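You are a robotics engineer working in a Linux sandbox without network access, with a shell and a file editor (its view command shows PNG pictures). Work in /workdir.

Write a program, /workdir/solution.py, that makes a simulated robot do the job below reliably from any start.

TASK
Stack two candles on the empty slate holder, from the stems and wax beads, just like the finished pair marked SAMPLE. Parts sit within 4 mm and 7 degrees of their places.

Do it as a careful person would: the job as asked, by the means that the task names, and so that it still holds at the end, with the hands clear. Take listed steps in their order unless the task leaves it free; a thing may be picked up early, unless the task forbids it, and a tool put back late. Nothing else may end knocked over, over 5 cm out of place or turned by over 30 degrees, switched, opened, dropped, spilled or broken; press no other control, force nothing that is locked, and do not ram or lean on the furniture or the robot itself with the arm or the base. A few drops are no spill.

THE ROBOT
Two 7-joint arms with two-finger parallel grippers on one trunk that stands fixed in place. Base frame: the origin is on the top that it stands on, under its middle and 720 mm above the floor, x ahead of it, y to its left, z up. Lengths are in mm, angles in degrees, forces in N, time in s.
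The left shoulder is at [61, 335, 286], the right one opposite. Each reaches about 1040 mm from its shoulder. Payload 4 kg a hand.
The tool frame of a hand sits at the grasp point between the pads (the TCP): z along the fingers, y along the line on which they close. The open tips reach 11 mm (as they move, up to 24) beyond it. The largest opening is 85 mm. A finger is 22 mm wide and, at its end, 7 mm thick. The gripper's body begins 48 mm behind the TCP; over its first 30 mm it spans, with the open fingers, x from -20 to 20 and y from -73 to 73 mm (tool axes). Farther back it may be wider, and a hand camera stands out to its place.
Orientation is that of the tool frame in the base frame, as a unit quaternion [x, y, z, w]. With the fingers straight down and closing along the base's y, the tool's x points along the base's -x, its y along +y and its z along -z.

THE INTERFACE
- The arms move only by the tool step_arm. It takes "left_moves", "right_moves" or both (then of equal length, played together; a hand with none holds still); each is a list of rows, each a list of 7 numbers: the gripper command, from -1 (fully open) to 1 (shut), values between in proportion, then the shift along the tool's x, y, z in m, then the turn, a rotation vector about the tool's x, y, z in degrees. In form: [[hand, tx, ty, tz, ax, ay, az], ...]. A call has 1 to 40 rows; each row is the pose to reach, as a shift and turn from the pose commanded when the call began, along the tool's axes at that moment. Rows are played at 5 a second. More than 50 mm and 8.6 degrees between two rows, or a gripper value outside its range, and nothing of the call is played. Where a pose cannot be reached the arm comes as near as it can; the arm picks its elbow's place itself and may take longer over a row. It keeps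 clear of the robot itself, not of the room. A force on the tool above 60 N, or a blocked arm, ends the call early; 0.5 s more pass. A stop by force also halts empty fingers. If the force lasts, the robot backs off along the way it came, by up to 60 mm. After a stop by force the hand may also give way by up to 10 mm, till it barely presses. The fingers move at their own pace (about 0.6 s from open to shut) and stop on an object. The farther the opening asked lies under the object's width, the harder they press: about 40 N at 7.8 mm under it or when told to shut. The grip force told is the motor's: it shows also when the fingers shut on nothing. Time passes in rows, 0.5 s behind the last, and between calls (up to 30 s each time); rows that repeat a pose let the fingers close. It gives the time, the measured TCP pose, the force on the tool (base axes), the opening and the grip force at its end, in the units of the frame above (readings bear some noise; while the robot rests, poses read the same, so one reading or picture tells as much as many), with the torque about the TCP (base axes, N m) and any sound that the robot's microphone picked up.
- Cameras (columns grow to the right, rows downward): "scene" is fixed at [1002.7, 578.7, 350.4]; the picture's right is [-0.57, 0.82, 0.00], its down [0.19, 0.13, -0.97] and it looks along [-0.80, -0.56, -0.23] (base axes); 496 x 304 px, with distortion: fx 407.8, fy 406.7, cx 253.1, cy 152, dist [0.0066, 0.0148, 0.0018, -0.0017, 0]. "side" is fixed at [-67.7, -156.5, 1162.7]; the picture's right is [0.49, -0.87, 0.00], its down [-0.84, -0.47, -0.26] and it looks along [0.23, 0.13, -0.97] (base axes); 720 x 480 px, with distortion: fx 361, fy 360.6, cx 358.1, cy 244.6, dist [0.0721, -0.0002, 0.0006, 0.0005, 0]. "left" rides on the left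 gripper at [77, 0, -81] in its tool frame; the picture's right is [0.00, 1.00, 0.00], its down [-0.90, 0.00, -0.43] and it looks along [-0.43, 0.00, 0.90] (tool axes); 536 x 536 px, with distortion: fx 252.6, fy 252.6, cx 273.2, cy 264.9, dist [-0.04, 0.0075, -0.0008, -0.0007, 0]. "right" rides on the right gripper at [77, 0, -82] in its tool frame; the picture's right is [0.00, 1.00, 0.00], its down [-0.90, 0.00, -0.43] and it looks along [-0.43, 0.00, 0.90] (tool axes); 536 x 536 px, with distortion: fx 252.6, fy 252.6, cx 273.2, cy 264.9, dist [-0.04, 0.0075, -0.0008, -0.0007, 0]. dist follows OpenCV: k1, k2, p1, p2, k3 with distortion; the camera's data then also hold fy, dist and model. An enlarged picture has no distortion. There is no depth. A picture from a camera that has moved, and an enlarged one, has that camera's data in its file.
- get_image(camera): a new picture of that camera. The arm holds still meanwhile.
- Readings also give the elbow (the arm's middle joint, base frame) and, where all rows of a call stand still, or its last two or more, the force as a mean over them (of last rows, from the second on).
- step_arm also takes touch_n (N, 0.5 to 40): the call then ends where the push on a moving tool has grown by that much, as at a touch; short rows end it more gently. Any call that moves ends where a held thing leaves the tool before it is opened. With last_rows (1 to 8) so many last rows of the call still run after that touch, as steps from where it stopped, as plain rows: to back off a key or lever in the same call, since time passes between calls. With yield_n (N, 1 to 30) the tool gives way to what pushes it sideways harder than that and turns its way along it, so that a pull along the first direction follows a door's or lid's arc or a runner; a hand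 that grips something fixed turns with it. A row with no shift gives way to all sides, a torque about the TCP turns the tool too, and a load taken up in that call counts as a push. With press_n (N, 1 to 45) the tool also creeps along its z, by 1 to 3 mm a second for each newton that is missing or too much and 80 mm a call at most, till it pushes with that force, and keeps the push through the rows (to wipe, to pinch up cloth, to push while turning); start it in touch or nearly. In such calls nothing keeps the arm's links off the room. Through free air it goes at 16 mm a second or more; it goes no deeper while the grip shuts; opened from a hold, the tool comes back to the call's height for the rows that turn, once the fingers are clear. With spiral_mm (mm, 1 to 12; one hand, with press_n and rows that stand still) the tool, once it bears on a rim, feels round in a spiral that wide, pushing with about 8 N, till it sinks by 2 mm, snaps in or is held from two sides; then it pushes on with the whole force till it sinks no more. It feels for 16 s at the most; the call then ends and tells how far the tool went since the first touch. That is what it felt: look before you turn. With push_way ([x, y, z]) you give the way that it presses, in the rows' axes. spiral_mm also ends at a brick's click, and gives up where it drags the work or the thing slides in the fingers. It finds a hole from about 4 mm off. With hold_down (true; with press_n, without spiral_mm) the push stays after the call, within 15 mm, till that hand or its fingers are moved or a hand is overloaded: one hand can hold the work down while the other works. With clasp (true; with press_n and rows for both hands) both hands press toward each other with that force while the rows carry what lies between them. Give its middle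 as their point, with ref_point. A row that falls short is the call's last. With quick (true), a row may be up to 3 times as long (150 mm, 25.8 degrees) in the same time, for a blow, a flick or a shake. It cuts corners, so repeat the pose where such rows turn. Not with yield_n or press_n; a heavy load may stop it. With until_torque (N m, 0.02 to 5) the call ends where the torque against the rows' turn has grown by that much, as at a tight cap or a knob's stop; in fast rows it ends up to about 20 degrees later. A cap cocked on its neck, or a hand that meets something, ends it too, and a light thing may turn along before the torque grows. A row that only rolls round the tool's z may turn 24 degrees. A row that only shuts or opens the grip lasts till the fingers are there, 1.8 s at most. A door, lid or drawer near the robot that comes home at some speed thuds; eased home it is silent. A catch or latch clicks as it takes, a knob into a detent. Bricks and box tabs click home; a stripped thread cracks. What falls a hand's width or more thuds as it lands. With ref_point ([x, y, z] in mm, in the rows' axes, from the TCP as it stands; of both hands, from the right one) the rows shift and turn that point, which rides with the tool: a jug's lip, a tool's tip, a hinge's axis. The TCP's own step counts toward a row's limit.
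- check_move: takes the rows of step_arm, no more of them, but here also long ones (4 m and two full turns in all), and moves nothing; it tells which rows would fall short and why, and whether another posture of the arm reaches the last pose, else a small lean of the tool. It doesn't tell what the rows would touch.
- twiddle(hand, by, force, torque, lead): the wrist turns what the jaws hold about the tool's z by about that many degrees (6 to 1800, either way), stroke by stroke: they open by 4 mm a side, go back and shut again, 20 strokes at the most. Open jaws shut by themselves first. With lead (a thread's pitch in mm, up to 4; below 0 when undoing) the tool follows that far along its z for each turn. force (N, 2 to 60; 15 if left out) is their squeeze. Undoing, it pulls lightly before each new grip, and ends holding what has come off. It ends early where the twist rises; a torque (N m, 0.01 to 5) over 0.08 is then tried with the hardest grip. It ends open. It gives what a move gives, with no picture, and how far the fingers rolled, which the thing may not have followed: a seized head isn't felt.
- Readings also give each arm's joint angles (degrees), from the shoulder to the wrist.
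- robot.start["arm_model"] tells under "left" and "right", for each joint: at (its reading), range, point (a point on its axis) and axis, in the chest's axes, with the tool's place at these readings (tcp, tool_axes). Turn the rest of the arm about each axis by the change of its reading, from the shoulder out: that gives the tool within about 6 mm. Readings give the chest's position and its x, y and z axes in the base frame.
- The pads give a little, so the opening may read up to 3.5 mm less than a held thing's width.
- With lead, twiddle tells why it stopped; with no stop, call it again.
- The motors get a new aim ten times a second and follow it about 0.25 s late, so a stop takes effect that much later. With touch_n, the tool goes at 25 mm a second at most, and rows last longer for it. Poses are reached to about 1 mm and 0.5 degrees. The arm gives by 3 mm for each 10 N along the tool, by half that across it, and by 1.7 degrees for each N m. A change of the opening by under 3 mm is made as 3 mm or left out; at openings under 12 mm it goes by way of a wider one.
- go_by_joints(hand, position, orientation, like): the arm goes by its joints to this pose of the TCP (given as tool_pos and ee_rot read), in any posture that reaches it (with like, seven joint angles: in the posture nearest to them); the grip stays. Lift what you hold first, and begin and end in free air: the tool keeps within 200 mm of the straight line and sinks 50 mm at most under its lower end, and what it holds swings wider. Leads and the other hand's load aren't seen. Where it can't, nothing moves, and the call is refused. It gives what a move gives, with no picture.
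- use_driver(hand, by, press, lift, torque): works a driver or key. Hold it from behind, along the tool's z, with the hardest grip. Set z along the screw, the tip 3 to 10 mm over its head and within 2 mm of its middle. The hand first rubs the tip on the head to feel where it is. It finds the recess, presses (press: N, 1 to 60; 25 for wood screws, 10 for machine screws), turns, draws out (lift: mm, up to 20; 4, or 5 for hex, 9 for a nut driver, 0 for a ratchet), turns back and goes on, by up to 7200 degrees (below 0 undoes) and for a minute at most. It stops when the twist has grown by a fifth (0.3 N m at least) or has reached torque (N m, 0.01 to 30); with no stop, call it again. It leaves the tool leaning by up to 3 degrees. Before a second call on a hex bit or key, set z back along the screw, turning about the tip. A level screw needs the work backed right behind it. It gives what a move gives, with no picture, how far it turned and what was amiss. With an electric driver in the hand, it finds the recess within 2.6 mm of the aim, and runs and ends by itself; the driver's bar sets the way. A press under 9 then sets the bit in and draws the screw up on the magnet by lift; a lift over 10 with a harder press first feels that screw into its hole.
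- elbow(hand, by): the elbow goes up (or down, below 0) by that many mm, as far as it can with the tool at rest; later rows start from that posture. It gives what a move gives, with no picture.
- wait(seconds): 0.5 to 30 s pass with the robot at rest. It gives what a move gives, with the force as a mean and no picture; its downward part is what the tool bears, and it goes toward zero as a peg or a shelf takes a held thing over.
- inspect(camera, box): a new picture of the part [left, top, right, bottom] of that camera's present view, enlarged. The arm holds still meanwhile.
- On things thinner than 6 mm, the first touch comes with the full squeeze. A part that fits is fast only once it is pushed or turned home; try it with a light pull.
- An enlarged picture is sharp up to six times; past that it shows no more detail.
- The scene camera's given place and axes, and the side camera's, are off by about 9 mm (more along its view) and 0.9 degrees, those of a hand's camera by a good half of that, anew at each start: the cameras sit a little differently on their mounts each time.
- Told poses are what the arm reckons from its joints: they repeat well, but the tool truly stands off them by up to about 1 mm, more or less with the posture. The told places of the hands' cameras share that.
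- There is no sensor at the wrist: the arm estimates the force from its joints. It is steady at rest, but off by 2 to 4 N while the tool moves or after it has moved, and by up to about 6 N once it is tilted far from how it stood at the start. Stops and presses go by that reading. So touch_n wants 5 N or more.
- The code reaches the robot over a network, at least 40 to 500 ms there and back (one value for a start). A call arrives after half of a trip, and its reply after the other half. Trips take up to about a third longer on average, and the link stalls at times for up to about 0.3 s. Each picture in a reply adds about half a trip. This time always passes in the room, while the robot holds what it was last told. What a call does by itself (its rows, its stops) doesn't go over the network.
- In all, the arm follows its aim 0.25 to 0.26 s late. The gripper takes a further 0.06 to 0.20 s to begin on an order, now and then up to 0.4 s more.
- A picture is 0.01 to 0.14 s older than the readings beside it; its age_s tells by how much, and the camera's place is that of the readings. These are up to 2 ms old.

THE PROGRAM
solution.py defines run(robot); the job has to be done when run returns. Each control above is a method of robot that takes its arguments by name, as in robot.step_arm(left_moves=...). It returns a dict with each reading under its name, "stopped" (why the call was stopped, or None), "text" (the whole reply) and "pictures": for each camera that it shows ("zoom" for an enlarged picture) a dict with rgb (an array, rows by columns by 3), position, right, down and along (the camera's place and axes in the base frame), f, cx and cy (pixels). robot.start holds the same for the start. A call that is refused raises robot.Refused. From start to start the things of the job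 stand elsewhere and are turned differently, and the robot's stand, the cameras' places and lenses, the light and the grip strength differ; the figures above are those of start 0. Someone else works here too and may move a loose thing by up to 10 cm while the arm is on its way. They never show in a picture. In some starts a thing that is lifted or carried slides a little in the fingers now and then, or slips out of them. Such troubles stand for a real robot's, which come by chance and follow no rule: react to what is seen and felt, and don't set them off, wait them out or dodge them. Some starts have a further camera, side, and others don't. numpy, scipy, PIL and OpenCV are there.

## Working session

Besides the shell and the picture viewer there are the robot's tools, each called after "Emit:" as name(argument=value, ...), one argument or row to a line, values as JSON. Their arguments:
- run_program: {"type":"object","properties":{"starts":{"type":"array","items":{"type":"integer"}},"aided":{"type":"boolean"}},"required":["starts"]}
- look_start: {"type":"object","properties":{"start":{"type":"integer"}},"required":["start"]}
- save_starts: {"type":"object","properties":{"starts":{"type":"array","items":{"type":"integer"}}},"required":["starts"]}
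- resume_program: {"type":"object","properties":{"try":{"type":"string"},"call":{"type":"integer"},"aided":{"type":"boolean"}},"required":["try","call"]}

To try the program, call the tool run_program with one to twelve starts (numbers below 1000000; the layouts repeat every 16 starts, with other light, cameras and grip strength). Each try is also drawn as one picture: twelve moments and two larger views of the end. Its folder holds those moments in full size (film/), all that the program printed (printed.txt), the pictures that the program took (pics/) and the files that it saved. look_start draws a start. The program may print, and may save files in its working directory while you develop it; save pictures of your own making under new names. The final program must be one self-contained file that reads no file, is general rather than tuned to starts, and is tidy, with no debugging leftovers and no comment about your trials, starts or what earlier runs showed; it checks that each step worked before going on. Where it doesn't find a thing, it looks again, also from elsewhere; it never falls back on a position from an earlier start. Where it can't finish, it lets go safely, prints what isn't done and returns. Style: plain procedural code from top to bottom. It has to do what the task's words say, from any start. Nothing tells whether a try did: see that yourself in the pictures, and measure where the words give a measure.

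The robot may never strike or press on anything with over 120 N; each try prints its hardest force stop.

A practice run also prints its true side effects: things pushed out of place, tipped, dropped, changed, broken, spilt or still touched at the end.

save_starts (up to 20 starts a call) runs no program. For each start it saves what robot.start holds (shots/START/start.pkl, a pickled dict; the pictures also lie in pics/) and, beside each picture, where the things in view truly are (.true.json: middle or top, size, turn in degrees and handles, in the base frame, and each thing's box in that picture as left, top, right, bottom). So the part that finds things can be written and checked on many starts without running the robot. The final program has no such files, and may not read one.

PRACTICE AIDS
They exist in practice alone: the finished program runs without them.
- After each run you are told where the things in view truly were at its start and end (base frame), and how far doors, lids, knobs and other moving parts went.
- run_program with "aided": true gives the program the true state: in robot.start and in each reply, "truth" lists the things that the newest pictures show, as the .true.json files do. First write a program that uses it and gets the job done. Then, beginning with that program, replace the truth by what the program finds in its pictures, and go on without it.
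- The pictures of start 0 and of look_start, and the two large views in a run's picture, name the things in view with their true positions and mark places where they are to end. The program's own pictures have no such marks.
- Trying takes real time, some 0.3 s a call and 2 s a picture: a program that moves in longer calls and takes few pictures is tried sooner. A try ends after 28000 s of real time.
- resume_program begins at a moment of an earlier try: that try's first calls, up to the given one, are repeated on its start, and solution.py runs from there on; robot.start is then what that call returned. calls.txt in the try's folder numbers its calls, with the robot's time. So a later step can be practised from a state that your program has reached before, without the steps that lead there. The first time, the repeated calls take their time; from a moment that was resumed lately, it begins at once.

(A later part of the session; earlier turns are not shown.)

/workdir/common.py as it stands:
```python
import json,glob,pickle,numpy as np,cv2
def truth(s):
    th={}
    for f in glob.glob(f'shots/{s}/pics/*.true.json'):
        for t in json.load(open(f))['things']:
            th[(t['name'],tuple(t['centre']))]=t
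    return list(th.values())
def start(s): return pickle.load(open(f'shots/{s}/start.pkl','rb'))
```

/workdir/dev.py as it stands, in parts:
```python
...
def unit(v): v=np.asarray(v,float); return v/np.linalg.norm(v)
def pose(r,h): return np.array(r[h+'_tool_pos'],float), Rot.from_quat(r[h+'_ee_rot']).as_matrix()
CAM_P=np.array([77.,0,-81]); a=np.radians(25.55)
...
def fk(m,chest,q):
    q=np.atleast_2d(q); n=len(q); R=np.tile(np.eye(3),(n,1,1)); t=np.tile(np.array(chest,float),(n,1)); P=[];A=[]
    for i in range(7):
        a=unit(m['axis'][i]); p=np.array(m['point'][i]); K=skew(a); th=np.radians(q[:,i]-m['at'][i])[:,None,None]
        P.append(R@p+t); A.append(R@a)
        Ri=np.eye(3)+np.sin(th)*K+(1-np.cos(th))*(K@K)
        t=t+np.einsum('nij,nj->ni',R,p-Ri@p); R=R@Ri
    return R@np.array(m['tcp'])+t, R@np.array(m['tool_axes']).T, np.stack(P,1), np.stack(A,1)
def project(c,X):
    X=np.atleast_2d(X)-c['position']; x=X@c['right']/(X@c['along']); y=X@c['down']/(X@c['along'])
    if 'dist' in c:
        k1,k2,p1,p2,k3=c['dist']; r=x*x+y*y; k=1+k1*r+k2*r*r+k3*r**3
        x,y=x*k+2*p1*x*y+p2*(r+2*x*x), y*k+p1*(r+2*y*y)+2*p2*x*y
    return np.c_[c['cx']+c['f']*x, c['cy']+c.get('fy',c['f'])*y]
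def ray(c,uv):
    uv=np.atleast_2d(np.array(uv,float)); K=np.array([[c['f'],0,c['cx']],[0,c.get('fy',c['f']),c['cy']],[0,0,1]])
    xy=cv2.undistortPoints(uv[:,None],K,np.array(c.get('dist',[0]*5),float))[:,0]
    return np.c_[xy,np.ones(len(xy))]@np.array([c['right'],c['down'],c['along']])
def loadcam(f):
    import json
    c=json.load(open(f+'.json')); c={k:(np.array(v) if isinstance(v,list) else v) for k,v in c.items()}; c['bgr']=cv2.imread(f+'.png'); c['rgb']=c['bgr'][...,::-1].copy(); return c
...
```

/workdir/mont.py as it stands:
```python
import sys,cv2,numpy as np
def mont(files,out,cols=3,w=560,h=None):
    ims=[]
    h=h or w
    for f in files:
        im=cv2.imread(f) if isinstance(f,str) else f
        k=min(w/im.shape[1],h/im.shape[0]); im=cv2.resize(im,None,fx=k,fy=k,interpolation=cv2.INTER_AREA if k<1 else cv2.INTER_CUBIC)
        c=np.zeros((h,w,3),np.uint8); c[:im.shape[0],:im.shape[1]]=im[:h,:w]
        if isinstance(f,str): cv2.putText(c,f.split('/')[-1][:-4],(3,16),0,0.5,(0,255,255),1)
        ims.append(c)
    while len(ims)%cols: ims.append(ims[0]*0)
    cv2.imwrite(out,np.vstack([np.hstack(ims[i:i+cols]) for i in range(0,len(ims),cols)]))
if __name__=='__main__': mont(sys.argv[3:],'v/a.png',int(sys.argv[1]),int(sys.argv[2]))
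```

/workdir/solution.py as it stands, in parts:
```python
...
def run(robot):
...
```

View /workdir/v/a.png

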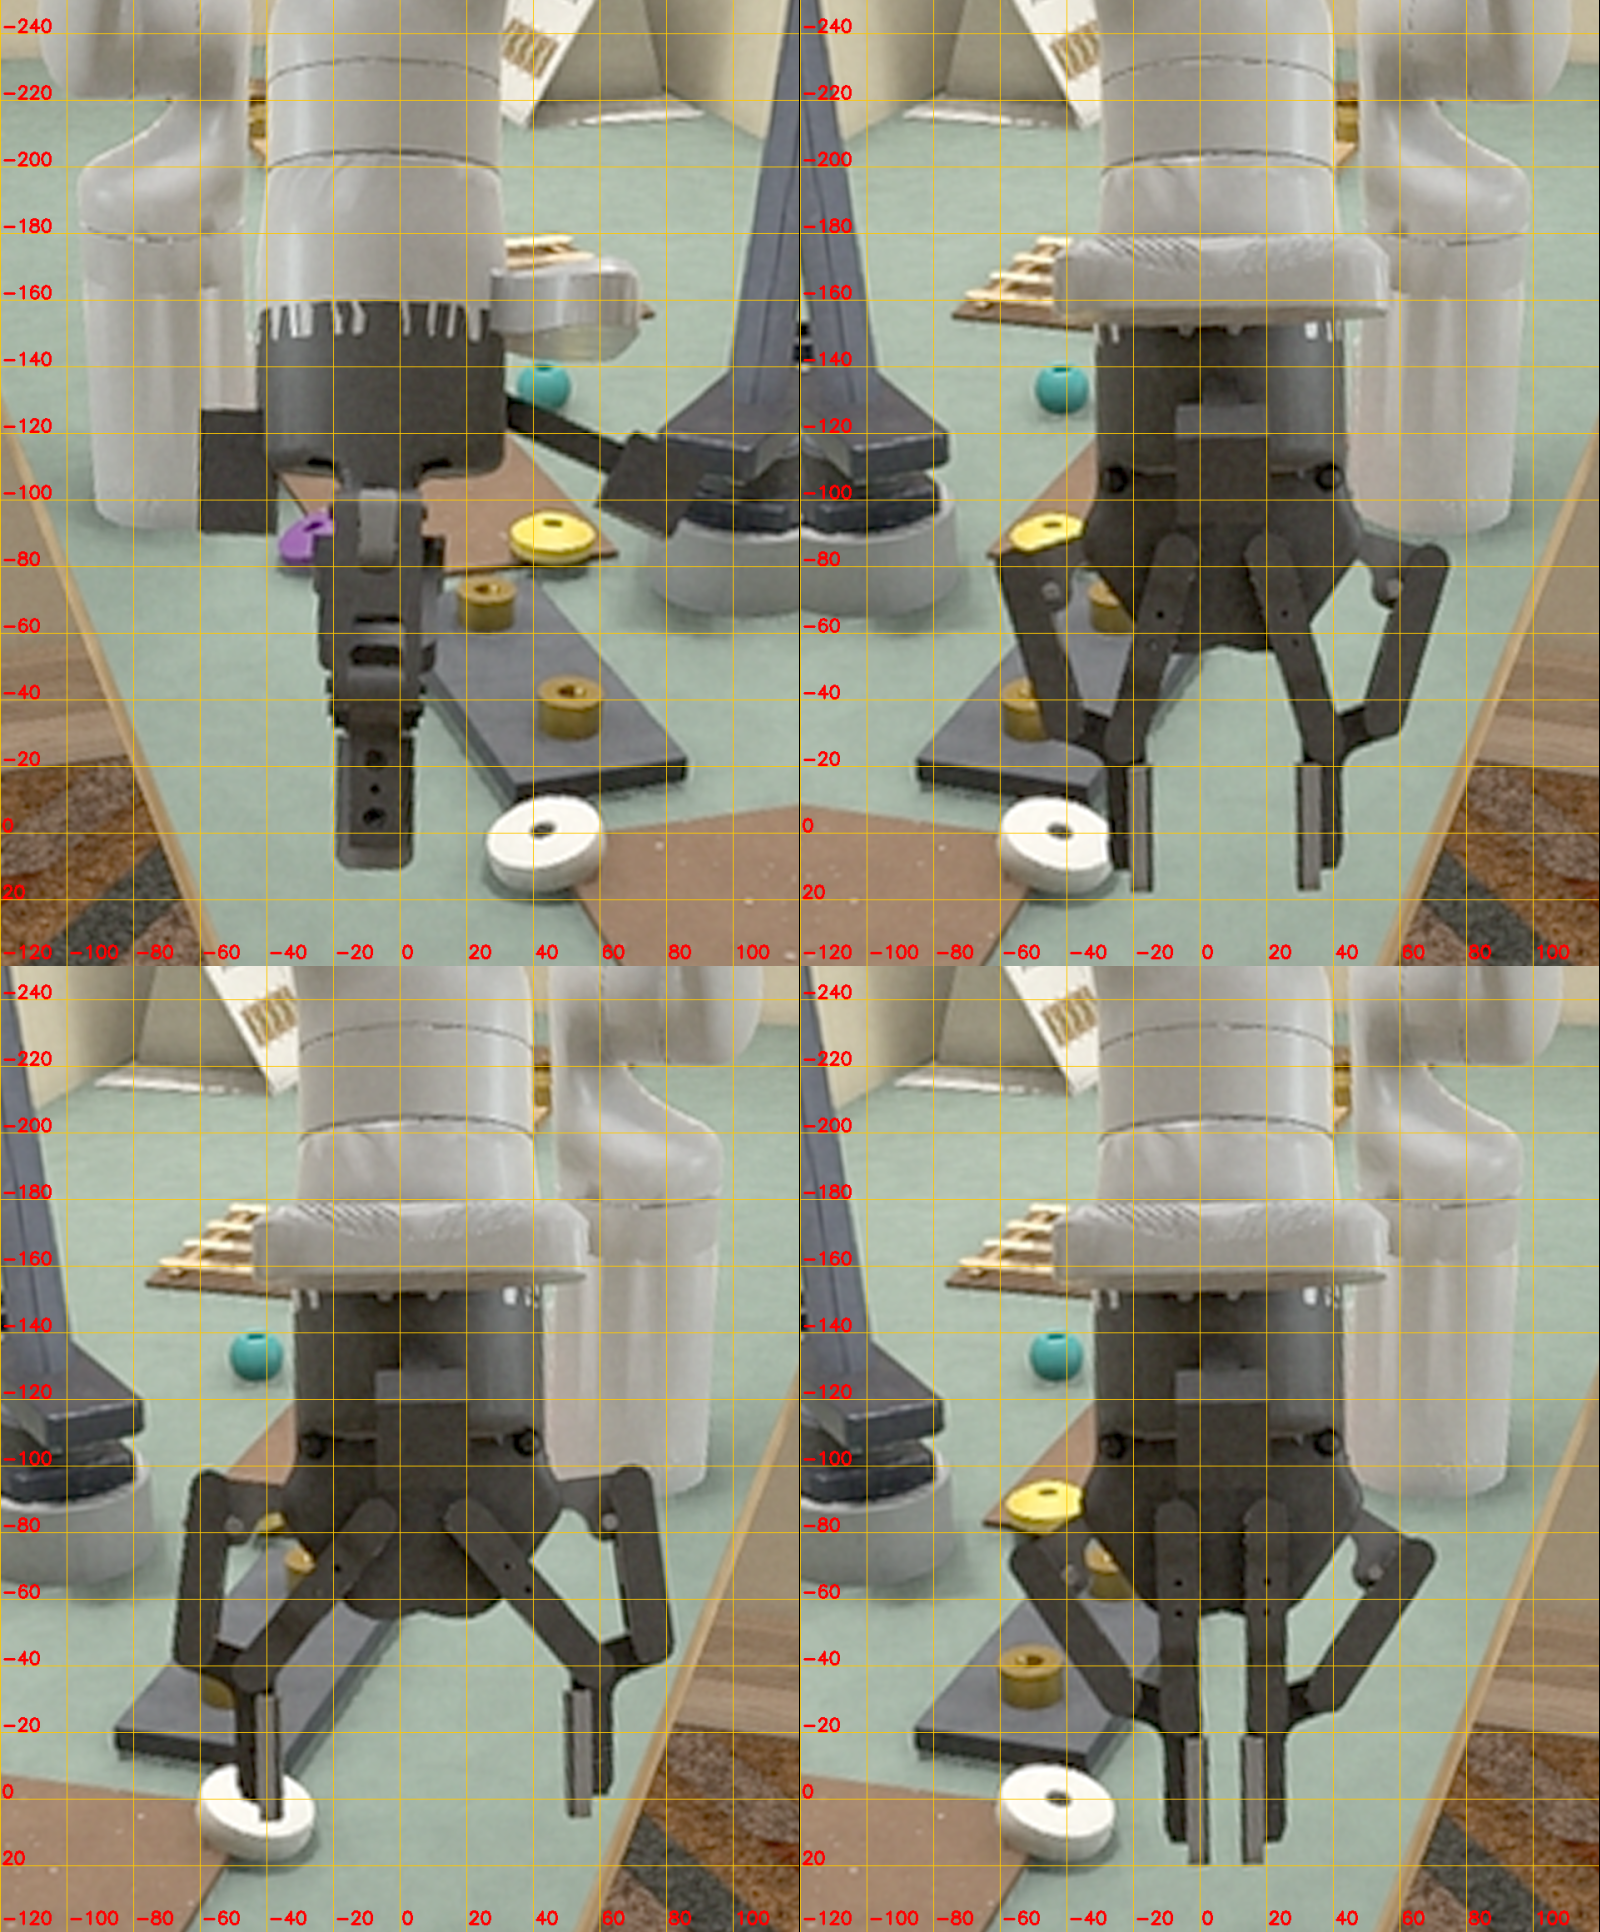

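```bash
cd /workdir && python3 - <<'E'
from dev import *; from mont import mont
ims=[]
def wire(im,c,pts,col):
    uv=project(c,np.array(pts,float)); d=(np.array(pts)-c['position'])@c['along']
    for a,b,da,db in zip(uv,uv[1:],d,d[1:]):
        if da>30 and db>30 and np.abs([a,b]).max()<900: cv2.line(im,tuple((a*1.5).astype(int)),tuple((b*1.5).astype(int)),col,1)
for f in ('runs/006_start4/pics/021_left','runs/004_start4/pics/022_left','runs/006_start4/pics/030_right','runs/006_start4/pics/033_right'):
    c=loadcam(f); im=cv2.resize(c['bgr'],None,fx=1.5,fy=1.5,interpolation=cv2.INTER_CUBIC); print(c['position'])
    for x in range(-300,101,50): wire(im,c,[[x,0,z] for z in range(0,901,25)],(0,255,255) if x else (0,0,255))
    for z in range(0,901,100): wire(im,c,[[x,0,z] for x in range(-300,101,25)],(0,255,255))
    t=np.linspace(0,6.283,40)
    for z in (0,157): wire(im,c,np.c_[60+46*np.cos(t),-330+46*np.sin(t),t*0+z],(255,0,0))
    wire(im,c,np.c_[50*np.cos(t),50*np.sin(t),t*0],(255,0,0))
    ims.append(im)
mont(ims,'v/a.png',2,804)
E
```

```text
[150.8 242.3 618.4]
[2.494e+02 1.000e-01 3.003e+02]
[-150.3 -329.   449.3]
[-201.  -199.3  328.5]
```

View /workdir/v/a.png

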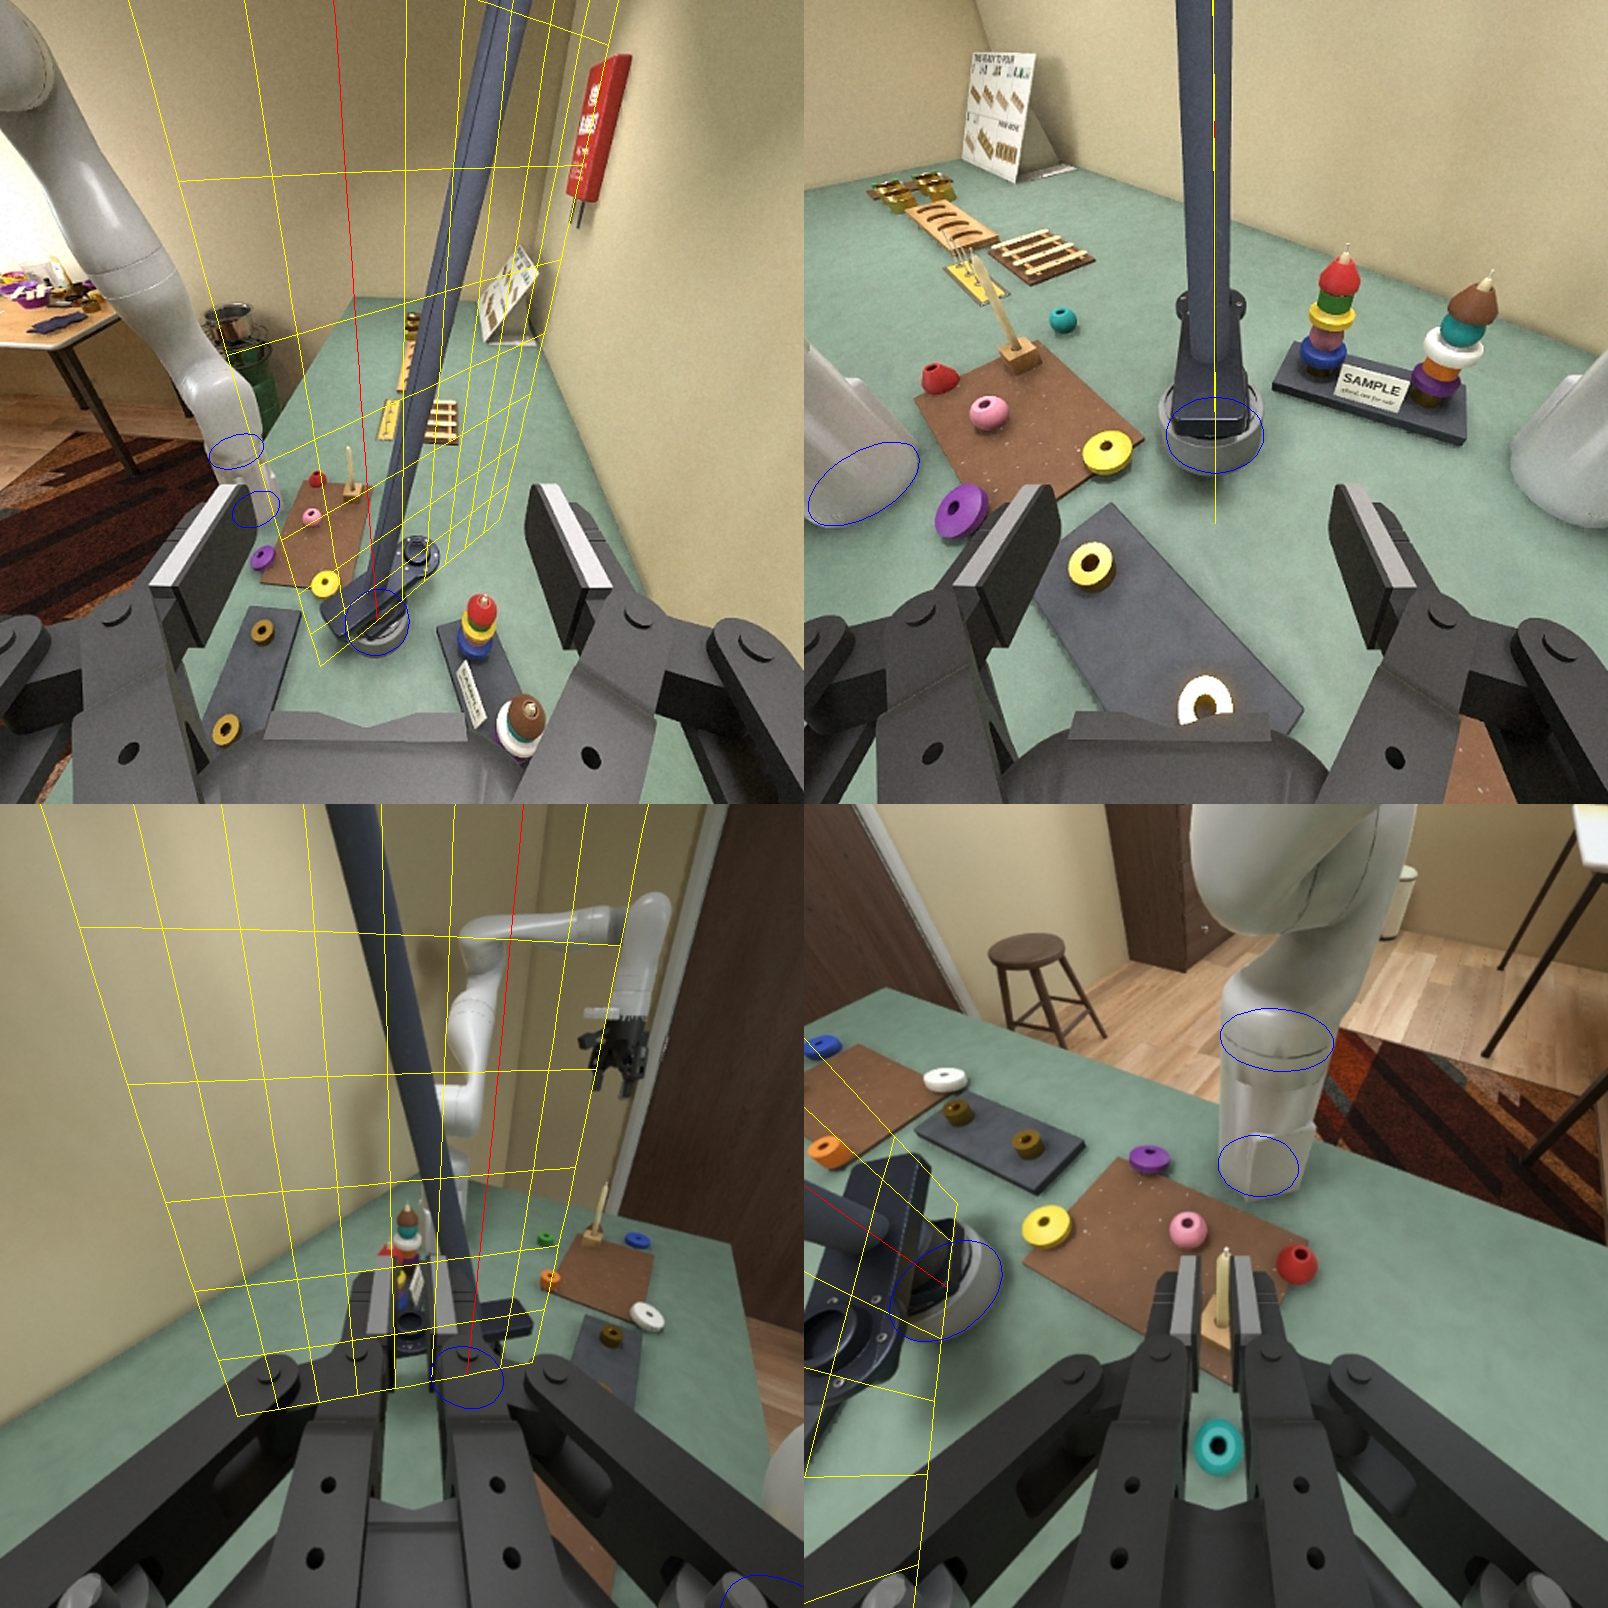

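```bash
cd /workdir && mkdir -p src
cat > src/10_kin.py <<'E'
# ---------------------------------------------------------------- geometry helpers

def unit(v):
    v = np.asarray(v, float)
    return v / np.maximum(np.linalg.norm(v, axis=-1, keepdims=True), 1e-9)


def norm(v):
    return np.linalg.norm(v, axis=-1)


def angle_between(a, b):
    return np.degrees(np.arccos(np.clip((unit(a) * unit(b)).sum(-1), -1, 1)))


def turn(axis, degrees):
    return Rotation.from_rotvec(np.multiply.outer(np.radians(degrees), unit(axis))).as_matrix()


def frame_of(axis):
    """Three axes as columns, the last along the given one."""
    side = unit(np.cross([0, 1.0, 0] if abs(axis[1]) < 0.9 else [1.0, 0, 0], axis))
    return np.column_stack([side, np.cross(axis, side), axis])


def hand_axes(heading, lean):
    """The tool leans out of the vertical towards a heading, camera uppermost, jaws level."""
    return turn(UP, heading) @ turn([0, 1, 0], -np.asarray(lean, float)) @ np.diag([1.0, -1, -1])


# ---------------------------------------------------------------- arm kinematics

def forward(arm, q):
    """Tool places, tool axes, joint points and joint axes for rows of joint angles."""
    q = np.atleast_2d(q)
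    R = np.tile(np.eye(3), (len(q), 1, 1))
    shift = np.tile(arm["chest"], (len(q), 1))
    points, axes = [], []
    for i in range(7):
        point, axis = arm["point"][i], arm["axis"][i]
        points.append(R @ point + shift)
        axes.append(R @ axis)
        R = R @ turn(axis, q[:, i] - arm["at"][i])
        shift = points[-1] - R @ point
    return R @ arm["tcp"] + shift, R @ arm["tool_axes"].T, np.stack(points, 1), np.stack(axes, 1)


def follow(arm, q, p, R, steps=4):
    """The joint angles nearest to q that reach the poses, and which of them are in range."""
    q = np.atleast_2d(q).astype(float)
    for step in range(steps + 1):
        at, now, points, axes = forward(arm, q)
        miss = np.hstack([(p - at) / 300, Rotation.from_matrix(R @ now.transpose(0, 2, 1)).as_rotvec()])
        if step < steps:
            J = np.concatenate([np.cross(axes, (at[:, None] - points) / 300), axes], 2)
            gain = np.linalg.solve(J.transpose(0, 2, 1) @ J + 1e-4 * np.eye(6), miss[..., None])
            q = q + np.clip(np.degrees((J @ gain)[..., 0]), -25, 25)
    return q, (norm(miss) < 4e-3) & (joint_room(arm, q) > 0)


def joint_room(arm, q):
    """Degrees left to the nearest joint end, less a reserve."""
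    return (np.minimum(q - arm["range"][:, 0], arm["range"][:, 1] - q) - JOINT_RESERVE).min(-1)


def postures(arm, p, R):
    """Elbow-up postures for each pose: the pose's index and the joint angles."""
    _, rest, points, axes = (a[0] for a in forward(arm, np.zeros(7)))
    sign = np.sign(axes[:, 1] + axes[:, 2])
    shoulder = points[1]
    upper, fore = points[3, 2] - points[1, 2], points[5, 2] - points[3, 2]
    line = p - R[:, :, 2] * norm(arm["tcp"] - arm["point"][5]) - shoulder
    length = norm(line)
    swings = np.radians(np.arange(-60, 61, 15))
    index = np.repeat(np.flatnonzero((length > 235) & (length < upper + fore - 10)), len(swings))
    if not len(index):
        return index, np.zeros((0, 7))
    swing = np.resize(swings, len(index))[:, None]
    line, length = line[index], length[index, None]
    side = unit(np.cross(UP, line))
    along = (upper ** 2 - fore ** 2 + length ** 2) / (2 * length)
    out = np.cross(unit(line), side) * np.cos(swing) + side * np.sin(swing)
    elbow = unit(line) * along + out * np.sqrt(upper ** 2 - along ** 2)
    hinge = unit(np.cross(elbow, line))
    upper_axes = np.stack([np.cross(hinge, unit(elbow)), hinge, unit(elbow)], 2)
    bend = angle_between(elbow, line - elbow)
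    wrist_axes = (upper_axes @ turn([0, 1, 0], bend)).transpose(0, 2, 1) @ R[index] @ rest.T
    q = np.column_stack([euler_zyz(upper_axes), bend, euler_zyz(wrist_axes)])
    for first in (0, 4):
        flipped = q.copy()
        flipped[:, first:first + 3] = q[:, first:first + 3] * [1, -1, 1] + [180, 0, 180]
        q, index = np.vstack([q, flipped]), np.tile(index, 2)
    q = (q * sign + 180) % 360 - 180
    near = joint_room(arm, q) > -5
    if not near.any():
        return index[near], q[near]
    q, good = follow(arm, q[near], p[index[near]], R[index[near]], 3)
    return index[near][good], q[good]


def euler_zyz(R):
    return np.degrees(np.column_stack([np.arctan2(R[:, 1, 2], R[:, 0, 2]), np.arccos(np.clip(R[:, 2, 2], -1, 1)),
                                       np.arctan2(R[:, 2, 1], -R[:, 2, 0])]))


# ---------------------------------------------------------------- clearances

def tip_reach(opening):
    """How far the finger tips stand out beyond the TCP."""
    return float(np.interp(opening, [0, 20, 43, 60, 75, 85], [24, 23.8, 22, 19, 15, 11]))


def hand_balls(opening):
    """The hand as balls [x, y, z, radius] in the tool frame."""
    gap, tip = opening / 2, tip_reach(opening)
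    half = [[x, gap + 3.5, tip - 3.5, 3.5] for x in (-7.5, 0, 7.5)]
    half += [[x, gap + 7, tip - back, 7] for x in (-4.5, 4.5) for back in (13, 25, 37)]
    knee, root = np.array([gap + 21, tip - 55]), np.array([57, -72 - opening / 6])
    half += [[x, *(knee + (root - knee) * k), 12] for x in (-6, 6) for k in (0, 0.5, 1)]
    half += [[0, 24, -85, 20], [0, 14, -66, 19], [62, 30, -153, 19]]
    middle = [[0, 0, -125, 41], [0, 0, -165, 41], [-41, 0, -96, 21], [-41, 0, -112, 21],
              [82, 0, -99, 20], [52, 0, -116, 10], [62, 0, -153, 19]]
    return np.array(half + [[x, -y, z, r] for x, y, z, r in half] + middle)


def placed(balls, p, R):
    """Tool-frame balls at each of the poses."""
    centres = p[:, None] + balls[:, :3] @ R.transpose(0, 2, 1)
    return np.concatenate([centres, np.broadcast_to(balls[:, 3:], centres.shape[:2] + (1,))], 2)


def link_balls(p, points):
    """Upper arm (6 balls), forearm (6) and wrist (3) for each posture."""
    runs = [(points[:, 1], points[:, 3], np.linspace(0.2, 1, 6), [50, 48, 48, 48, 52, 64]),
            (points[:, 3], points[:, 5], np.linspace(0.17, 1, 6), [52, 44, 42, 42, 46, 54]),
            (points[:, 5], p, np.array([0.13, 0.25, 0.36]), [44, 40, 39])]
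    centres = np.concatenate([a[:, None] + (b - a)[:, None] * k[:, None] for a, b, k, _ in runs], 1)
    radii = np.concatenate([run[3] for run in runs]).astype(float)
    return np.concatenate([centres, np.broadcast_to(radii[:, None], centres.shape[:2] + (1,))], 2)


def gap_to_blocks(balls, blocks):
    """Least gap to upright blocks [x, y, heading, half length, half width, rounding, bottom, top]."""
    gap = np.full(balls.shape[:-1], 999.0)
    for x, y, heading, long, wide, rounding, bottom, top in blocks:
        c, s = np.cos(np.radians(heading)), np.sin(np.radians(heading))
        dx, dy = balls[..., 0] - x, balls[..., 1] - y
        flat = np.hypot(np.maximum(abs(c * dx + s * dy) - long, 0), np.maximum(abs(c * dy - s * dx) - wide, 0)) - rounding
        high = np.maximum(bottom - balls[..., 2], balls[..., 2] - top)
        gap = np.minimum(gap, np.hypot(np.maximum(flat, 0), np.maximum(high, 0)) + np.minimum(np.maximum(flat, high), 0))
    return (gap - balls[..., 3]).min(-1)


def gap_to_rod(balls, a, b, radius):
    a, b = np.asarray(a, float)[..., None, :], np.asarray(b, float)[..., None, :]
    k = np.clip(((balls[..., :3] - a) * (b - a)).sum(-1) / ((b - a) ** 2).sum(-1), 0, 1)
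    return (norm(balls[..., :3] - a - (b - a) * k[..., None]) - balls[..., 3] - radius).min(-1)


def gap_to_frame(balls):
    """Least gap to the robot's fixed parts: arm bases and camera mast."""
    return np.minimum.reduce([gap_to_blocks(balls, FRAME_BLOCKS)] + [gap_to_rod(balls, *rod) for rod in FRAME_RODS])
E
cat > src/00_head.py <<'E'
import cv2
import numpy as np
from scipy.spatial.transform import Rotation

UP = np.array([0.0, 0.0, 1.0])
JOINT_RESERVE = np.array([8, 8, 8, 3, 8, 6, 8])
FRAME_BLOCKS = [[60, -330, 0, 0, 0, 47, 0, 240], [60, 330, 0, 0, 0, 47, 0, 240],
                [20, -330, 0, 18, 28, 6, 0, 85], [20, 330, 0, 18, 28, 6, 0, 85],
                [60, -332, 0, 0, 0, 62, 225, 335], [60, 332, 0, 0, 0, 62, 225, 335],
                [0, 0, 0, 0, 0, 56, 0, 100], [-20, 0, 0, 100, 24, 8, 92, 135]]
FRAME_RODS = [([-8, 0, 110], [-235, 0, 980], 24), ([-230, 0, 900], [-230, 0, 1100], 130)]
E
cat > feas.py <<'E'
exec(open('src/00_head.py').read()); exec(open('src/10_kin.py').read())
from common import *
import time,sys
def mkarm(S,h):
    a={k:np.array(v,float) for k,v in S['arm_model'][h].items()}; a['axis']=unit(a['axis']); a['chest']=np.array(S['chest position']); return a
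def blocks_of(T):
    B={}
    for i,t in enumerate(T):
        x,y,z=t['centre']; n=t['name']
        if 'bead' in n and 'board' not in n: B[n]=[[x,y,0,0,0,t['size'][0]/2,0,t['foot_top_z'][1]]]
        elif n=='wax stem': B[n+str(i)]=[[x,y,0,0,0,5,0,152]]; B['blk'+str(i)]=[[x,y,45,17,17,0,0,30]]
        elif n=='slate holder':
            d=np.array([np.cos(np.radians(t['yaw'])),np.sin(np.radians(t['yaw']))])*50
            B['slate']=[[x,y,t['yaw'],100,42.5,0,0,14]]; B['s0']=[[x+d[0],y+d[1],0,0,0,25,0,160]]; B['s1']=[[x-d[0],y-d[1],0,0,0,25,0,160]]
    return B
def best(arm,c,opening,blocks,lean,rise):
    H=np.arange(0,360,10.); R=hand_axes(H,np.full(len(H),lean))
    p=c-R@np.array([-4,0,tip_reach(opening)-7])
    i,q=postures(arm,p,R)
    if not len(i): return (-99,0,0,0)
    g=np.full(len(i),999.); gt=g.copy(); ok=np.ones(len(i),bool); qq=q
    for dz in np.linspace(0,rise,4):
        qq,good=follow(arm,qq,p[i]+[0,0,dz],R[i]); ok&=good
        at,Rn,pts,_=forward(arm,qq); hb=placed(hand_balls(opening),at,Rn); lb=link_balls(at,pts)
        g=np.minimum.reduce([g,gap_to_frame(hb),gap_to_frame(lb[:,3:]),gap_to_rod(hb,pts[:,1],pts[:,3],48)])
        gt=np.minimum(gt,gap_to_blocks(np.concatenate([hb,lb],1),blocks))
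    sc=np.where(ok,np.minimum(g,gt*3+5),-99); k=np.argmax(sc)
    return (int(sc[k]),int(g[k]),int(gt[k]),len(set(i[sc>20])))
if __name__=='__main__':
  for s in range(16):
    S=start(s); T=truth(s); B=blocks_of(T); t0=time.time(); out=[]
    for n,b in B.items():
        if n.startswith('blk') or n=='slate': continue
        x,y=b[0][:2]; others=[v for k,w in B.items() if k!=n for v in w]
        if 'bead' in n: c=[x,y,b[0][7]/2]; op=b[0][5]*2+16; rise=60
        elif 'stem' in n: c=[x,y,110]; op=30; rise=50
        else: c=[x,y,42]; op=60; rise=140
        r=[best(mkarm(S,'right'),np.array(c,float),op,others,l,rise) for l in (30,40)]
        if r[0][0]<28 or r[0][3]<4: out.append(f"   {n} {x,y} R30 {r[0]} R40 {r[1]} R50 {best(mkarm(S,'right'),np.array(c,float),op,others,50,rise)} L30 {best(mkarm(S,'left'),np.array(c,float),op,others,30,rise)}")
    print(s,round(time.time()-t0,1)); print('\n'.join(out))
E
python3 feas.py
```

```text
0 6.5
   s0 (np.float64(73.18476220184823), np.float64(-123.61858523613682)) R30 (10, 10, 19, 0) R40 (12, 12, 19, 0) R50 (12, 12, 19, 0) L30 (30, 30, 19, 2)
   red wax bead (-37.0, -388.0) R30 (18, 18, 48, 0) R40 (37, 37, 31, 7) R50 (38, 38, 23, 7) L30 (5, 5, 35, 0)
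   purple wax bead (-139.0, -334.0) R30 (-5, 68, -3, 0) R40 (8, 60, 1, 0) R50 (24, 49, 6, 1) L30 (-15, 24, -6, 0)
1 6.7
   s1 (np.float64(67.9186408276168), np.float64(-145.45955023117276)) R30 (25, 25, 19, 1) R40 (23, 23, 19, 1) R50 (33, 33, 19, 2) L30 (39, 39, 19, 6)
   green wax bead (118.0, 31.0) R30 (6, 6, 79, 0) R40 (21, 21, 59, 4) R50 (27, 27, 40, 4) L30 (5, 5, 53, 0)
   red wax bead (-156.0, -355.0) R30 (47, 82, 14, 3) R40 (72, 72, 24, 4) R50 (65, 86, 20, 5) L30 (-18, -18, -4, 0)
   purple wax bead (-18.0, -238.0) R30 (25, 25, 23, 7) R40 (38, 38, 23, 5) R50 (25, 31, 6, 3) L30 (25, 25, 23, 7)
2 6.5
   s1 (np.float64(83.44717418524232), np.float64(-151.45084971874738)) R30 (19, 19, 19, 0) R40 (30, 30, 19, 2) R50 (40, 40, 19, 2) L30 (42, 42, 19, 5)
   red wax bead (-55.0, -367.0) R30 (24, 24, 14, 9) R40 (41, 41, 34, 6) R50 (42, 42, 16, 7) L30 (22, 22, 13, 1)
   purple wax bead (-12.0, -264.0) R30 (3, 3, 37, 0) R40 (23, 23, 25, 2) R50 (25, 25, 7, 1) L30 (10, 10, 20, 0)
3 6.7
   s0 (np.float64(115.24048101231685), np.float64(-46.26901464303021)) R30 (28, 28, 7, 3) R40 (30, 30, 16, 3) R50 (31, 31, 19, 3) L30 (28, 28, 7, 3)
   s1 (np.float64(66.75951898768315), np.float64(-133.7309853569698)) R30 (16, 16, 19, 0) R40 (21, 21, 19, 1) R50 (43, 57, 12, 3) L30 (49, 51, 14, 7)
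   pink wax bead (-45.0, -360.0) R30 (13, 13, 18, 0) R40 (31, 31, 33, 4) R50 (32, 32, 33, 4) L30 (13, 13, 18, 0)
   purple wax bead (12.0, -230.0) R30 (17, 17, 16, 0) R40 (29, 29, 16, 3) R50 (25, 30, 6, 5) L30 (18, 18, 17, 0)
4 6.3
   s1 (np.float64(149.26708147705014), np.float64(-77.96699001693256)) R30 (42, 56, 12, 2) R40 (48, 70, 14, 2) R50 (63, 65, 19, 3) L30 (57, 57, 19, 6)
   pink wax bead (-13.0, -229.0) R30 (28, 28, 7, 3) R40 (39, 39, 24, 3) R50 (16, 16, 8, 0) L30 (35, 35, 29, 7)
   yellow wax bead (33.0, -97.0) R30 (-19, -19, 47, 0) R40 (-11, -11, 46, 0) R50 (2, 2, 7, 0) L30 (20, 20, 8, 1)
   brown wax bead (406.0, 289.0) R30 (-2, 165, -2, 0) R40 (-1, 169, -2, 0) R50 (-1, 170, -2, 0) L30 (46, 158, 13, 9)
5 5.6
   s1 (np.float64(71.19704855047463), np.float64(-152.7354790111386)) R30 (32, 32, 19, 2) R40 (30, 30, 19, 2) R50 (40, 40, 19, 2) L30 (41, 41, 19, 8)
6 5.6
   s1 (np.float64(91.54915028125262), np.float64(-165.38926261462365)) R30 (15, 21, 3, 0) R40 (40, 40, 19, 1) R50 (39, 39, 19, 3) L30 (44, 44, 19, 8)
   purple wax bead (-4.0, -247.0) R30 (10, 10, 10, 0) R40 (25, 25, 17, 1) R50 (26, 26, 9, 2) L30 (14, 14, 5, 0)
7 5.8
   s1 (np.float64(94.26708147705014), np.float64(-178.96699001693256)) R30 (24, 24, 19, 1) R40 (31, 31, 19, 1) R50 (34, 34, 19, 3) L30 (36, 36, 19, 4)
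   purple wax bead (-4.0, -247.0) R30 (10, 10, 14, 0) R40 (25, 25, 22, 1) R50 (25, 26, 6, 2) L30 (17, 17, 4, 0)
8 6.3
   s0 (np.float64(149.0423977855504), np.float64(-75.67882181755229)) R30 (18, 55, 4, 0) R40 (26, 68, 7, 1) R50 (53, 63, 16, 2) L30 (56, 56, 17, 4)
   purple wax bead (73.0, -193.0) R30 (40, 40, 16, 3) R40 (49, 49, 18, 6) R50 (45, 46, 13, 5) L30 (45, 45, 22, 11)
   teal wax bead (-81.0, -201.0) R30 (5, 5, 0, 0) R40 (26, 35, 7, 2) R50 (11, 47, 2, 0) L30 (9, 58, 1, 0)
   brown wax bead (414.0, 273.0) R30 (-9, 89, -4, 0) R40 (-5, 38, -3, 0) R50 (-3, 8, -2, 0) L30 (18, 158, 4, 0)
9 5.9
   yellow wax bead (-25.0, -109.0) R30 (20, 20, 37, 1) R40 (23, 25, 6, 2) R50 (22, 22, 19, 1) L30 (41, 41, 26, 5)
   red wax bead (-9.0, -234.0) R30 (26, 26, 26, 5) R40 (36, 36, 23, 3) R50 (16, 19, 3, 0) L30 (29, 29, 31, 8)
10 6.6
   s1 (np.float64(151.53398044750813), np.float64(-49.85729807284854)) R30 (48, 48, 14, 3) R40 (49, 49, 17, 3) R50 (50, 50, 19, 4) L30 (48, 48, 14, 7)
   yellow wax bead (47.0, -117.0) R30 (16, 16, 4, 0) R40 (14, 26, 3, 0) R50 (19, 35, 4, 0) L30 (40, 40, 23, 5)
   red wax bead (-13.0, -272.0) R30 (-99, 0, 0, 0) R40 (16, 19, 3, 0) R50 (14, 22, 3, 0) L30 (3, 3, 22, 0)
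11 6.5
   s1 (np.float64(137.08144266054612), np.float64(-71.06029768504165)) R30 (27, 27, 11, 2) R40 (28, 28, 13, 4) R50 (29, 32, 8, 4) L30 (27, 27, 11, 2)
   pink wax bead (-30.0, -270.0) R30 (13, 13, 26, 0) R40 (33, 33, 17, 5) R50 (33, 33, 11, 5) L30 (16, 16, 30, 0)
   red wax bead (-6.0, -389.0) R30 (-99, 0, 0, 0) R40 (13, 13, 69, 0) R50 (20, 20, 73, 1) L30 (-13, -13, 40, 0)
   purple wax bead (-122.0, -283.0) R30 (23, 52, 6, 1) R40 (15, 19, 3, 0) R50 (6, 38, 0, 0) L30 (42, 42, 15, 5)
   orange wax bead (96.0, 50.0) R30 (2, 2, 22, 0) R40 (14, 14, 28, 0) R50 (23, 23, 18, 2) L30 (2, 2, 22, 0)
12 5.9
   s1 (np.float64(66.78307376628291), np.float64(-118.5994623196639)) R30 (22, 22, 19, 1) R40 (31, 31, 19, 2) R50 (44, 44, 19, 3) L30 (45, 48, 13, 6)
13 5.8
   s0 (np.float64(129.38320218785282), np.float64(-50.068523262271306)) R30 (26, 26, 12, 3) R40 (32, 32, 9, 3) R50 (33, 33, 10, 3) L30 (26, 26, 12, 3)
14 5.1

15 5.9
   s1 (np.float64(92.90008199687507), np.float64(-131.56768508095854)) R30 (22, 22, 19, 1) R40 (15, 15, 19, 0) R50 (35, 59, 10, 2) L30 (43, 55, 12, 8)
   orange wax bead (103.0, 37.0) R30 (0, 0, 29, 0) R40 (10, 10, 22, 0) R50 (21, 21, 15, 2) L30 (0, 0, 0, 0)
```

```bash
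cd /workdir && python3 - <<'E'
from dev import *
def hit(c,uv,z=0):
    d=ray(c,uv); X=c['position']+d*((z-c['position'][2])/d[:,2:]); return np.round(np.c_[X[:,:2],(X[:,0]+X[:,1])/2**.5,(X[:,1]-X[:,0])/2**.5])
c=loadcam('runs/004_start4/pics/022_left'); print('back edge',hit(c,np.array([[400,240],[780,352]])/1.5))
c=loadcam('shots/4/pics/000_side'); print('corner/front',hit(c,[[131,287],[203,470],[700,8]]))
c=loadcam('runs/004_start4/pics/017_left'); print('end',hit(c,np.array([[510,8],[395,130],[175,362]])*536/600))
E
cat > src/20_move.py <<'E'
# ---------------------------------------------------------------- moving the arms

def call(job, name, **arguments):
    reply = getattr(job["robot"], name)(**arguments)
    if "left_tool_pos" in reply:
        job["now"] = reply
    return reply


def other(hand):
    return "left" if hand == "right" else "right"


def joints(job, hand):
    return np.array(job["now"][hand + "_joint angles"], float)


def tool_pose(job, hand):
    return np.array(job["now"][hand + "_tool_pos"], float), Rotation.from_quat(job["now"][hand + "_ee_rot"]).as_matrix()


def opening_of(job, hand):
    return float(job["now"][hand + "_opening"])


def arm_rods(job, hand, q):
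    """An arm as thick rods, for the other arm to keep away from."""
    p, R, points, _ = (a[0] for a in forward(job["arms"][hand], q))
    return [(points[1], points[3], 62), (points[3], points[5], 56), (points[5], p - 140 * R[:, 2], 45),
            (p - 150 * R[:, 2] + 20 * R[:, 0], p - 45 * R[:, 2], 85)]


def gaps(job, hand, q, balls, blocks, rods):
    """For each posture the least gap to the robot itself, and the least gap to the things."""
    p, R, points, _ = forward(job["arms"][hand], q)
    tool, links = placed(balls, p, R), link_balls(p, points)
    both = np.concatenate([tool, links], 1)
    own = [gap_to_frame(both[:, np.r_[:len(balls), len(balls) + 3:len(balls) + 15]]),
           gap_to_rod(tool, points[:, 1], points[:, 3], 48),
           (WALL - both[..., :3] @ WALL_NORMAL - both[..., 3]).min(1),
           (links[..., 2] - links[..., 3]).min(1) - LINK_FLOOR]
    own += [gap_to_rod(both, *rod) - 15 for rod in rods]
    return np.minimum.reduce(own), gap_to_blocks(both, blocks)


def find_path(job, hand, start, goal, balls, blocks, rods):
    """Postures from start to goal such that the straight joint moves between them are clear."""
    arm = job["arms"][hand]
    ends = np.array([start, goal])
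    own_end, things_end = gaps(job, hand, ends, balls, blocks, rods)
    height_end = forward(arm, ends)[0][:, 2]

    def clear(q):
        own, things = gaps(job, hand, q, balls, blocks, rods)
        ease = norm((q[:, None] - ends) * JOINT_WEIGHT)
        own_need = np.minimum((own_end - 2 + 0.4 * np.maximum(ease - 6, 0)).min(1), PATH_GAP)
        things_need = np.minimum((things_end - 2 + 0.6 * np.maximum(ease - 3, 0)).min(1), PATH_GAP)
        high = forward(arm, q)[0][:, 2] > min(height_end.min() - 10, 110)
        return (own > own_need) & (things > things_need) & high

    def free(a, b):
        """Which of the straight moves from rows of a to rows of b are clear."""
        a, b = np.broadcast_arrays(np.atleast_2d(a), np.atleast_2d(b))
        good = np.ones(len(a), bool)
        for spacing in (20.0, 2.5):
            rows = np.flatnonzero(good)
            if len(rows):
                counts = (norm((b - a)[rows] * JOINT_WEIGHT) / spacing).astype(int) + 1
                which = np.repeat(rows, counts)
                k = np.concatenate([(np.arange(n) + 0.5) / n for n in counts])[:, None]
                good[which[~clear(a[which] + (b - a)[which] * k)]] = False
        return good

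    if free(start, goal)[0]:
        return [goal]
    trees = [([start], [-1]), ([goal], [-1])]
    for attempt in range(14):
        samples = start + (goal - start) * job["random"].random((120, 1))
        samples += job["random"].normal(size=samples.shape) * (8 + 5 * attempt)
        samples = samples[(joint_room(arm, samples) > 0) & clear(samples)]
        samples = samples[np.argsort(norm((samples[:, None] - ends) * JOINT_WEIGHT).sum(1))][:30]
        if not len(samples):
            continue
        links = []
        for nodes, parents in trees:
            known = np.array(nodes)
            nearest = norm((samples[:, None] - known) * JOINT_WEIGHT).argmin(1)
            good = free(known[nearest], samples)
            links.append(np.where(good, len(nodes) + np.cumsum(good) - 1, -1))
            nodes += list(samples[good])
            parents += list(nearest[good])
        met = np.flatnonzero((links[0] >= 0) & (links[1] >= 0))
        if len(met):
            halves = []
            for (nodes, parents), link in zip(trees, links):
                halves.append([])
                at = link[met[0]]
                while at >= 0:
                    halves[-1].append(nodes[at])
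                    at = parents[at]
            rest, path = halves[0][::-1] + halves[1][1:], []
            while len(rest) > 1:
                reach = np.flatnonzero(free(rest[0], rest[1:]))
                rest = rest[(reach[-1] if len(reach) else 0) + 1:]
                path.append(rest[0])
            return path
    return None
E
cat >> src/00_head.py <<'E'
WALL_NORMAL, WALL = np.array([-0.7071, 0.7071, 0.0]), 430.0
LINK_FLOOR = 70.0
PATH_GAP = 30.0
JOINT_WEIGHT = np.array([1.0, 1.2, 0.9, 1.0, 0.6, 0.6, 0.25])
E
cat > solution.py <<'E'
import sys,re,time; sys.path.insert(0,'/workdir')
for f in ('00_head','10_kin','20_move'): exec(open(f'/workdir/src/{f}.py').read())
import dev
from common import truth
def run(robot):
    S=robot.start
    def mkarm(h):
        a={k:np.array(v,float) for k,v in S['arm_model'][h].items()}; a['axis']=unit(a['axis']); a['chest']=np.array(S['chest position']); return a
    job=dict(robot=robot,now=S,arms={h:mkarm(h) for h in ('left','right')},random=np.random.default_rng(0))
    blocks=[[t['centre'][0],t['centre'][1],0,0,0,6 if 'stem' in t['name'] else 25,0,t['foot_top_z'][1]] for t in truth(4)]+[[-61,175,66,70,20,15,0,165]]
    balls=hand_balls(50)
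    call(job,'step_arm',right_moves=[[-0.18,0,0,0,0,0,0]]*3,left_moves=[[-0.18,0,0,0,0,0,0]]*3)
    def go(h,p,R):
        rods=arm_rods(job,other(h),joints(job,other(h)))
        i,Q=postures(job['arms'][h],np.array([p],float),R[None])
        if not len(Q): print('no ik',p); return False
        own,th=gaps(job,h,Q,balls,blocks,rods); q0=joints(job,h)
        k=np.argmax(np.minimum(own,40)+np.minimum(joint_room(job['arms'][h],Q),15)-0.05*norm((Q-q0)*JOINT_WEIGHT))
        if own[k]<15 or th[k]<5: print('tight',p,own[k],th[k]); return False
        t0=time.time(); path=find_path(job,h,q0,Q[k],balls,blocks,rods)
        if path is None: print('no path'); return False
        for q in path:
            q0=joints(job,h); n=int(norm((q-q0)*JOINT_WEIGHT)/50)+1
            for j in range(1,n+1):
                qi=q0+(q-q0)*j/n; at,Rn,_,_=forward(job['arms'][h],qi)
                try: call(job,'go_by_joints',hand=h,position=list(at[0]),orientation=list(Rotation.from_matrix(Rn[0]).as_quat()),like=list(qi))
                except robot.Refused as e: print('refused',e); return False
                e=joints(job,h)-qi
                if abs(e).max()>5: print('off',e.round())
        return True
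    def probe(h,d):
        p,R=tool_pose(job,h); d=unit(d); q=joints(job,h)
        r=robot.check_move(**{h+'_moves':[[-0.18,*(R.T@d*3*i/1000),0,0,0] for i in range(1,41)]})
        m=re.search(r'row (\d+):([^;]*);',r['text']); 
        if not m: print('  ',d,r['text'][:80]); n=40
        else: n=int(m.group(1))
        for i in range(1,n+1): q,ok=follow(job['arms'][h],q,p+d*3*i,R[None],2)
        at,Rn,pts,_=forward(job['arms'][h],q); B=np.concatenate([placed(balls,at,Rn),link_balls(at,pts)[:,3:]],1)[0]
        G=np.array([gap_to_blocks(B[:,None],[b]) for b in FRAME_BLOCKS]+[gap_to_rod(B[:,None],*r_) for r_ in FRAME_RODS])
        a,b=np.unravel_index(G.argmin(),G.shape)
        print('  ',d.round(1),'row',n,m and m.group(2)[:32],'at',at[0].round(),'gap',G.min().round(1),'part',a,'ball',balls[b].round() if b<len(balls) else b-len(balls)+3,'j4',q[0,3].round())
    for h,p,hd,ln,ds in [
      ('right',[150,60,70],200,30,[[-1,-.3,0],[-1,-1,0],[0,-1,0]]),
      ('right',[160,0,110],180,50,[[-1,0,0]]),
      ('right',[190,0,230],90,30,[[-1,0,0]]),
      ('right',[170,20,100],270,30,[[-1,0,0]]),
      ('right',[0,-150,70],0,40,[[0,1,0],[1,0,0],[0,-1,0]]),
      ('right',[-20,-200,70],300,40,[[.5,-1,0],[0,-1,0]]),
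      ('right',[-70,-400,60],30,40,[[1,.5,0],[1,0,0]]),
      ('right',[-70,-400,60],60,50,[[1,.5,0],[1,0,0]]),
      ('right',[-70,-400,60],90,45,[[1,.5,0],[1,0,0]]),
      ('right',[450,-350,300],180,0,[]),
      ('left',[110,-170,60],230,30,[[0,-1,0],[-1,-1,0],[-1,0,0],[-1,1,0]]),
      ('left',[110,-150,60],180,30,[[0,-1,0],[-1,0,0],[-1,1,0]]),
      ('left',[110,-150,60],140,30,[[0,-1,0],[-1,0,0],[-1,1,0]]),
      ]:
        print(h,p,hd,ln)
        if go(h,p,hand_axes(hd,ln)):
            for d in ds: probe(h,d)
E
```

```text
back edge [[-479.  -21. -353.  324.]
 [-132.  485.  250.  436.]]
corner/front [[ 684.  204.  628. -339.]
 [ 428.  466.  632.   27.]
 [-238. -741. -692. -356.]]
end [[ 122.  745.  613.  441.]
 [ 248.  626.  618.  267.]
 [ 627.  260.  628. -259.]]
```

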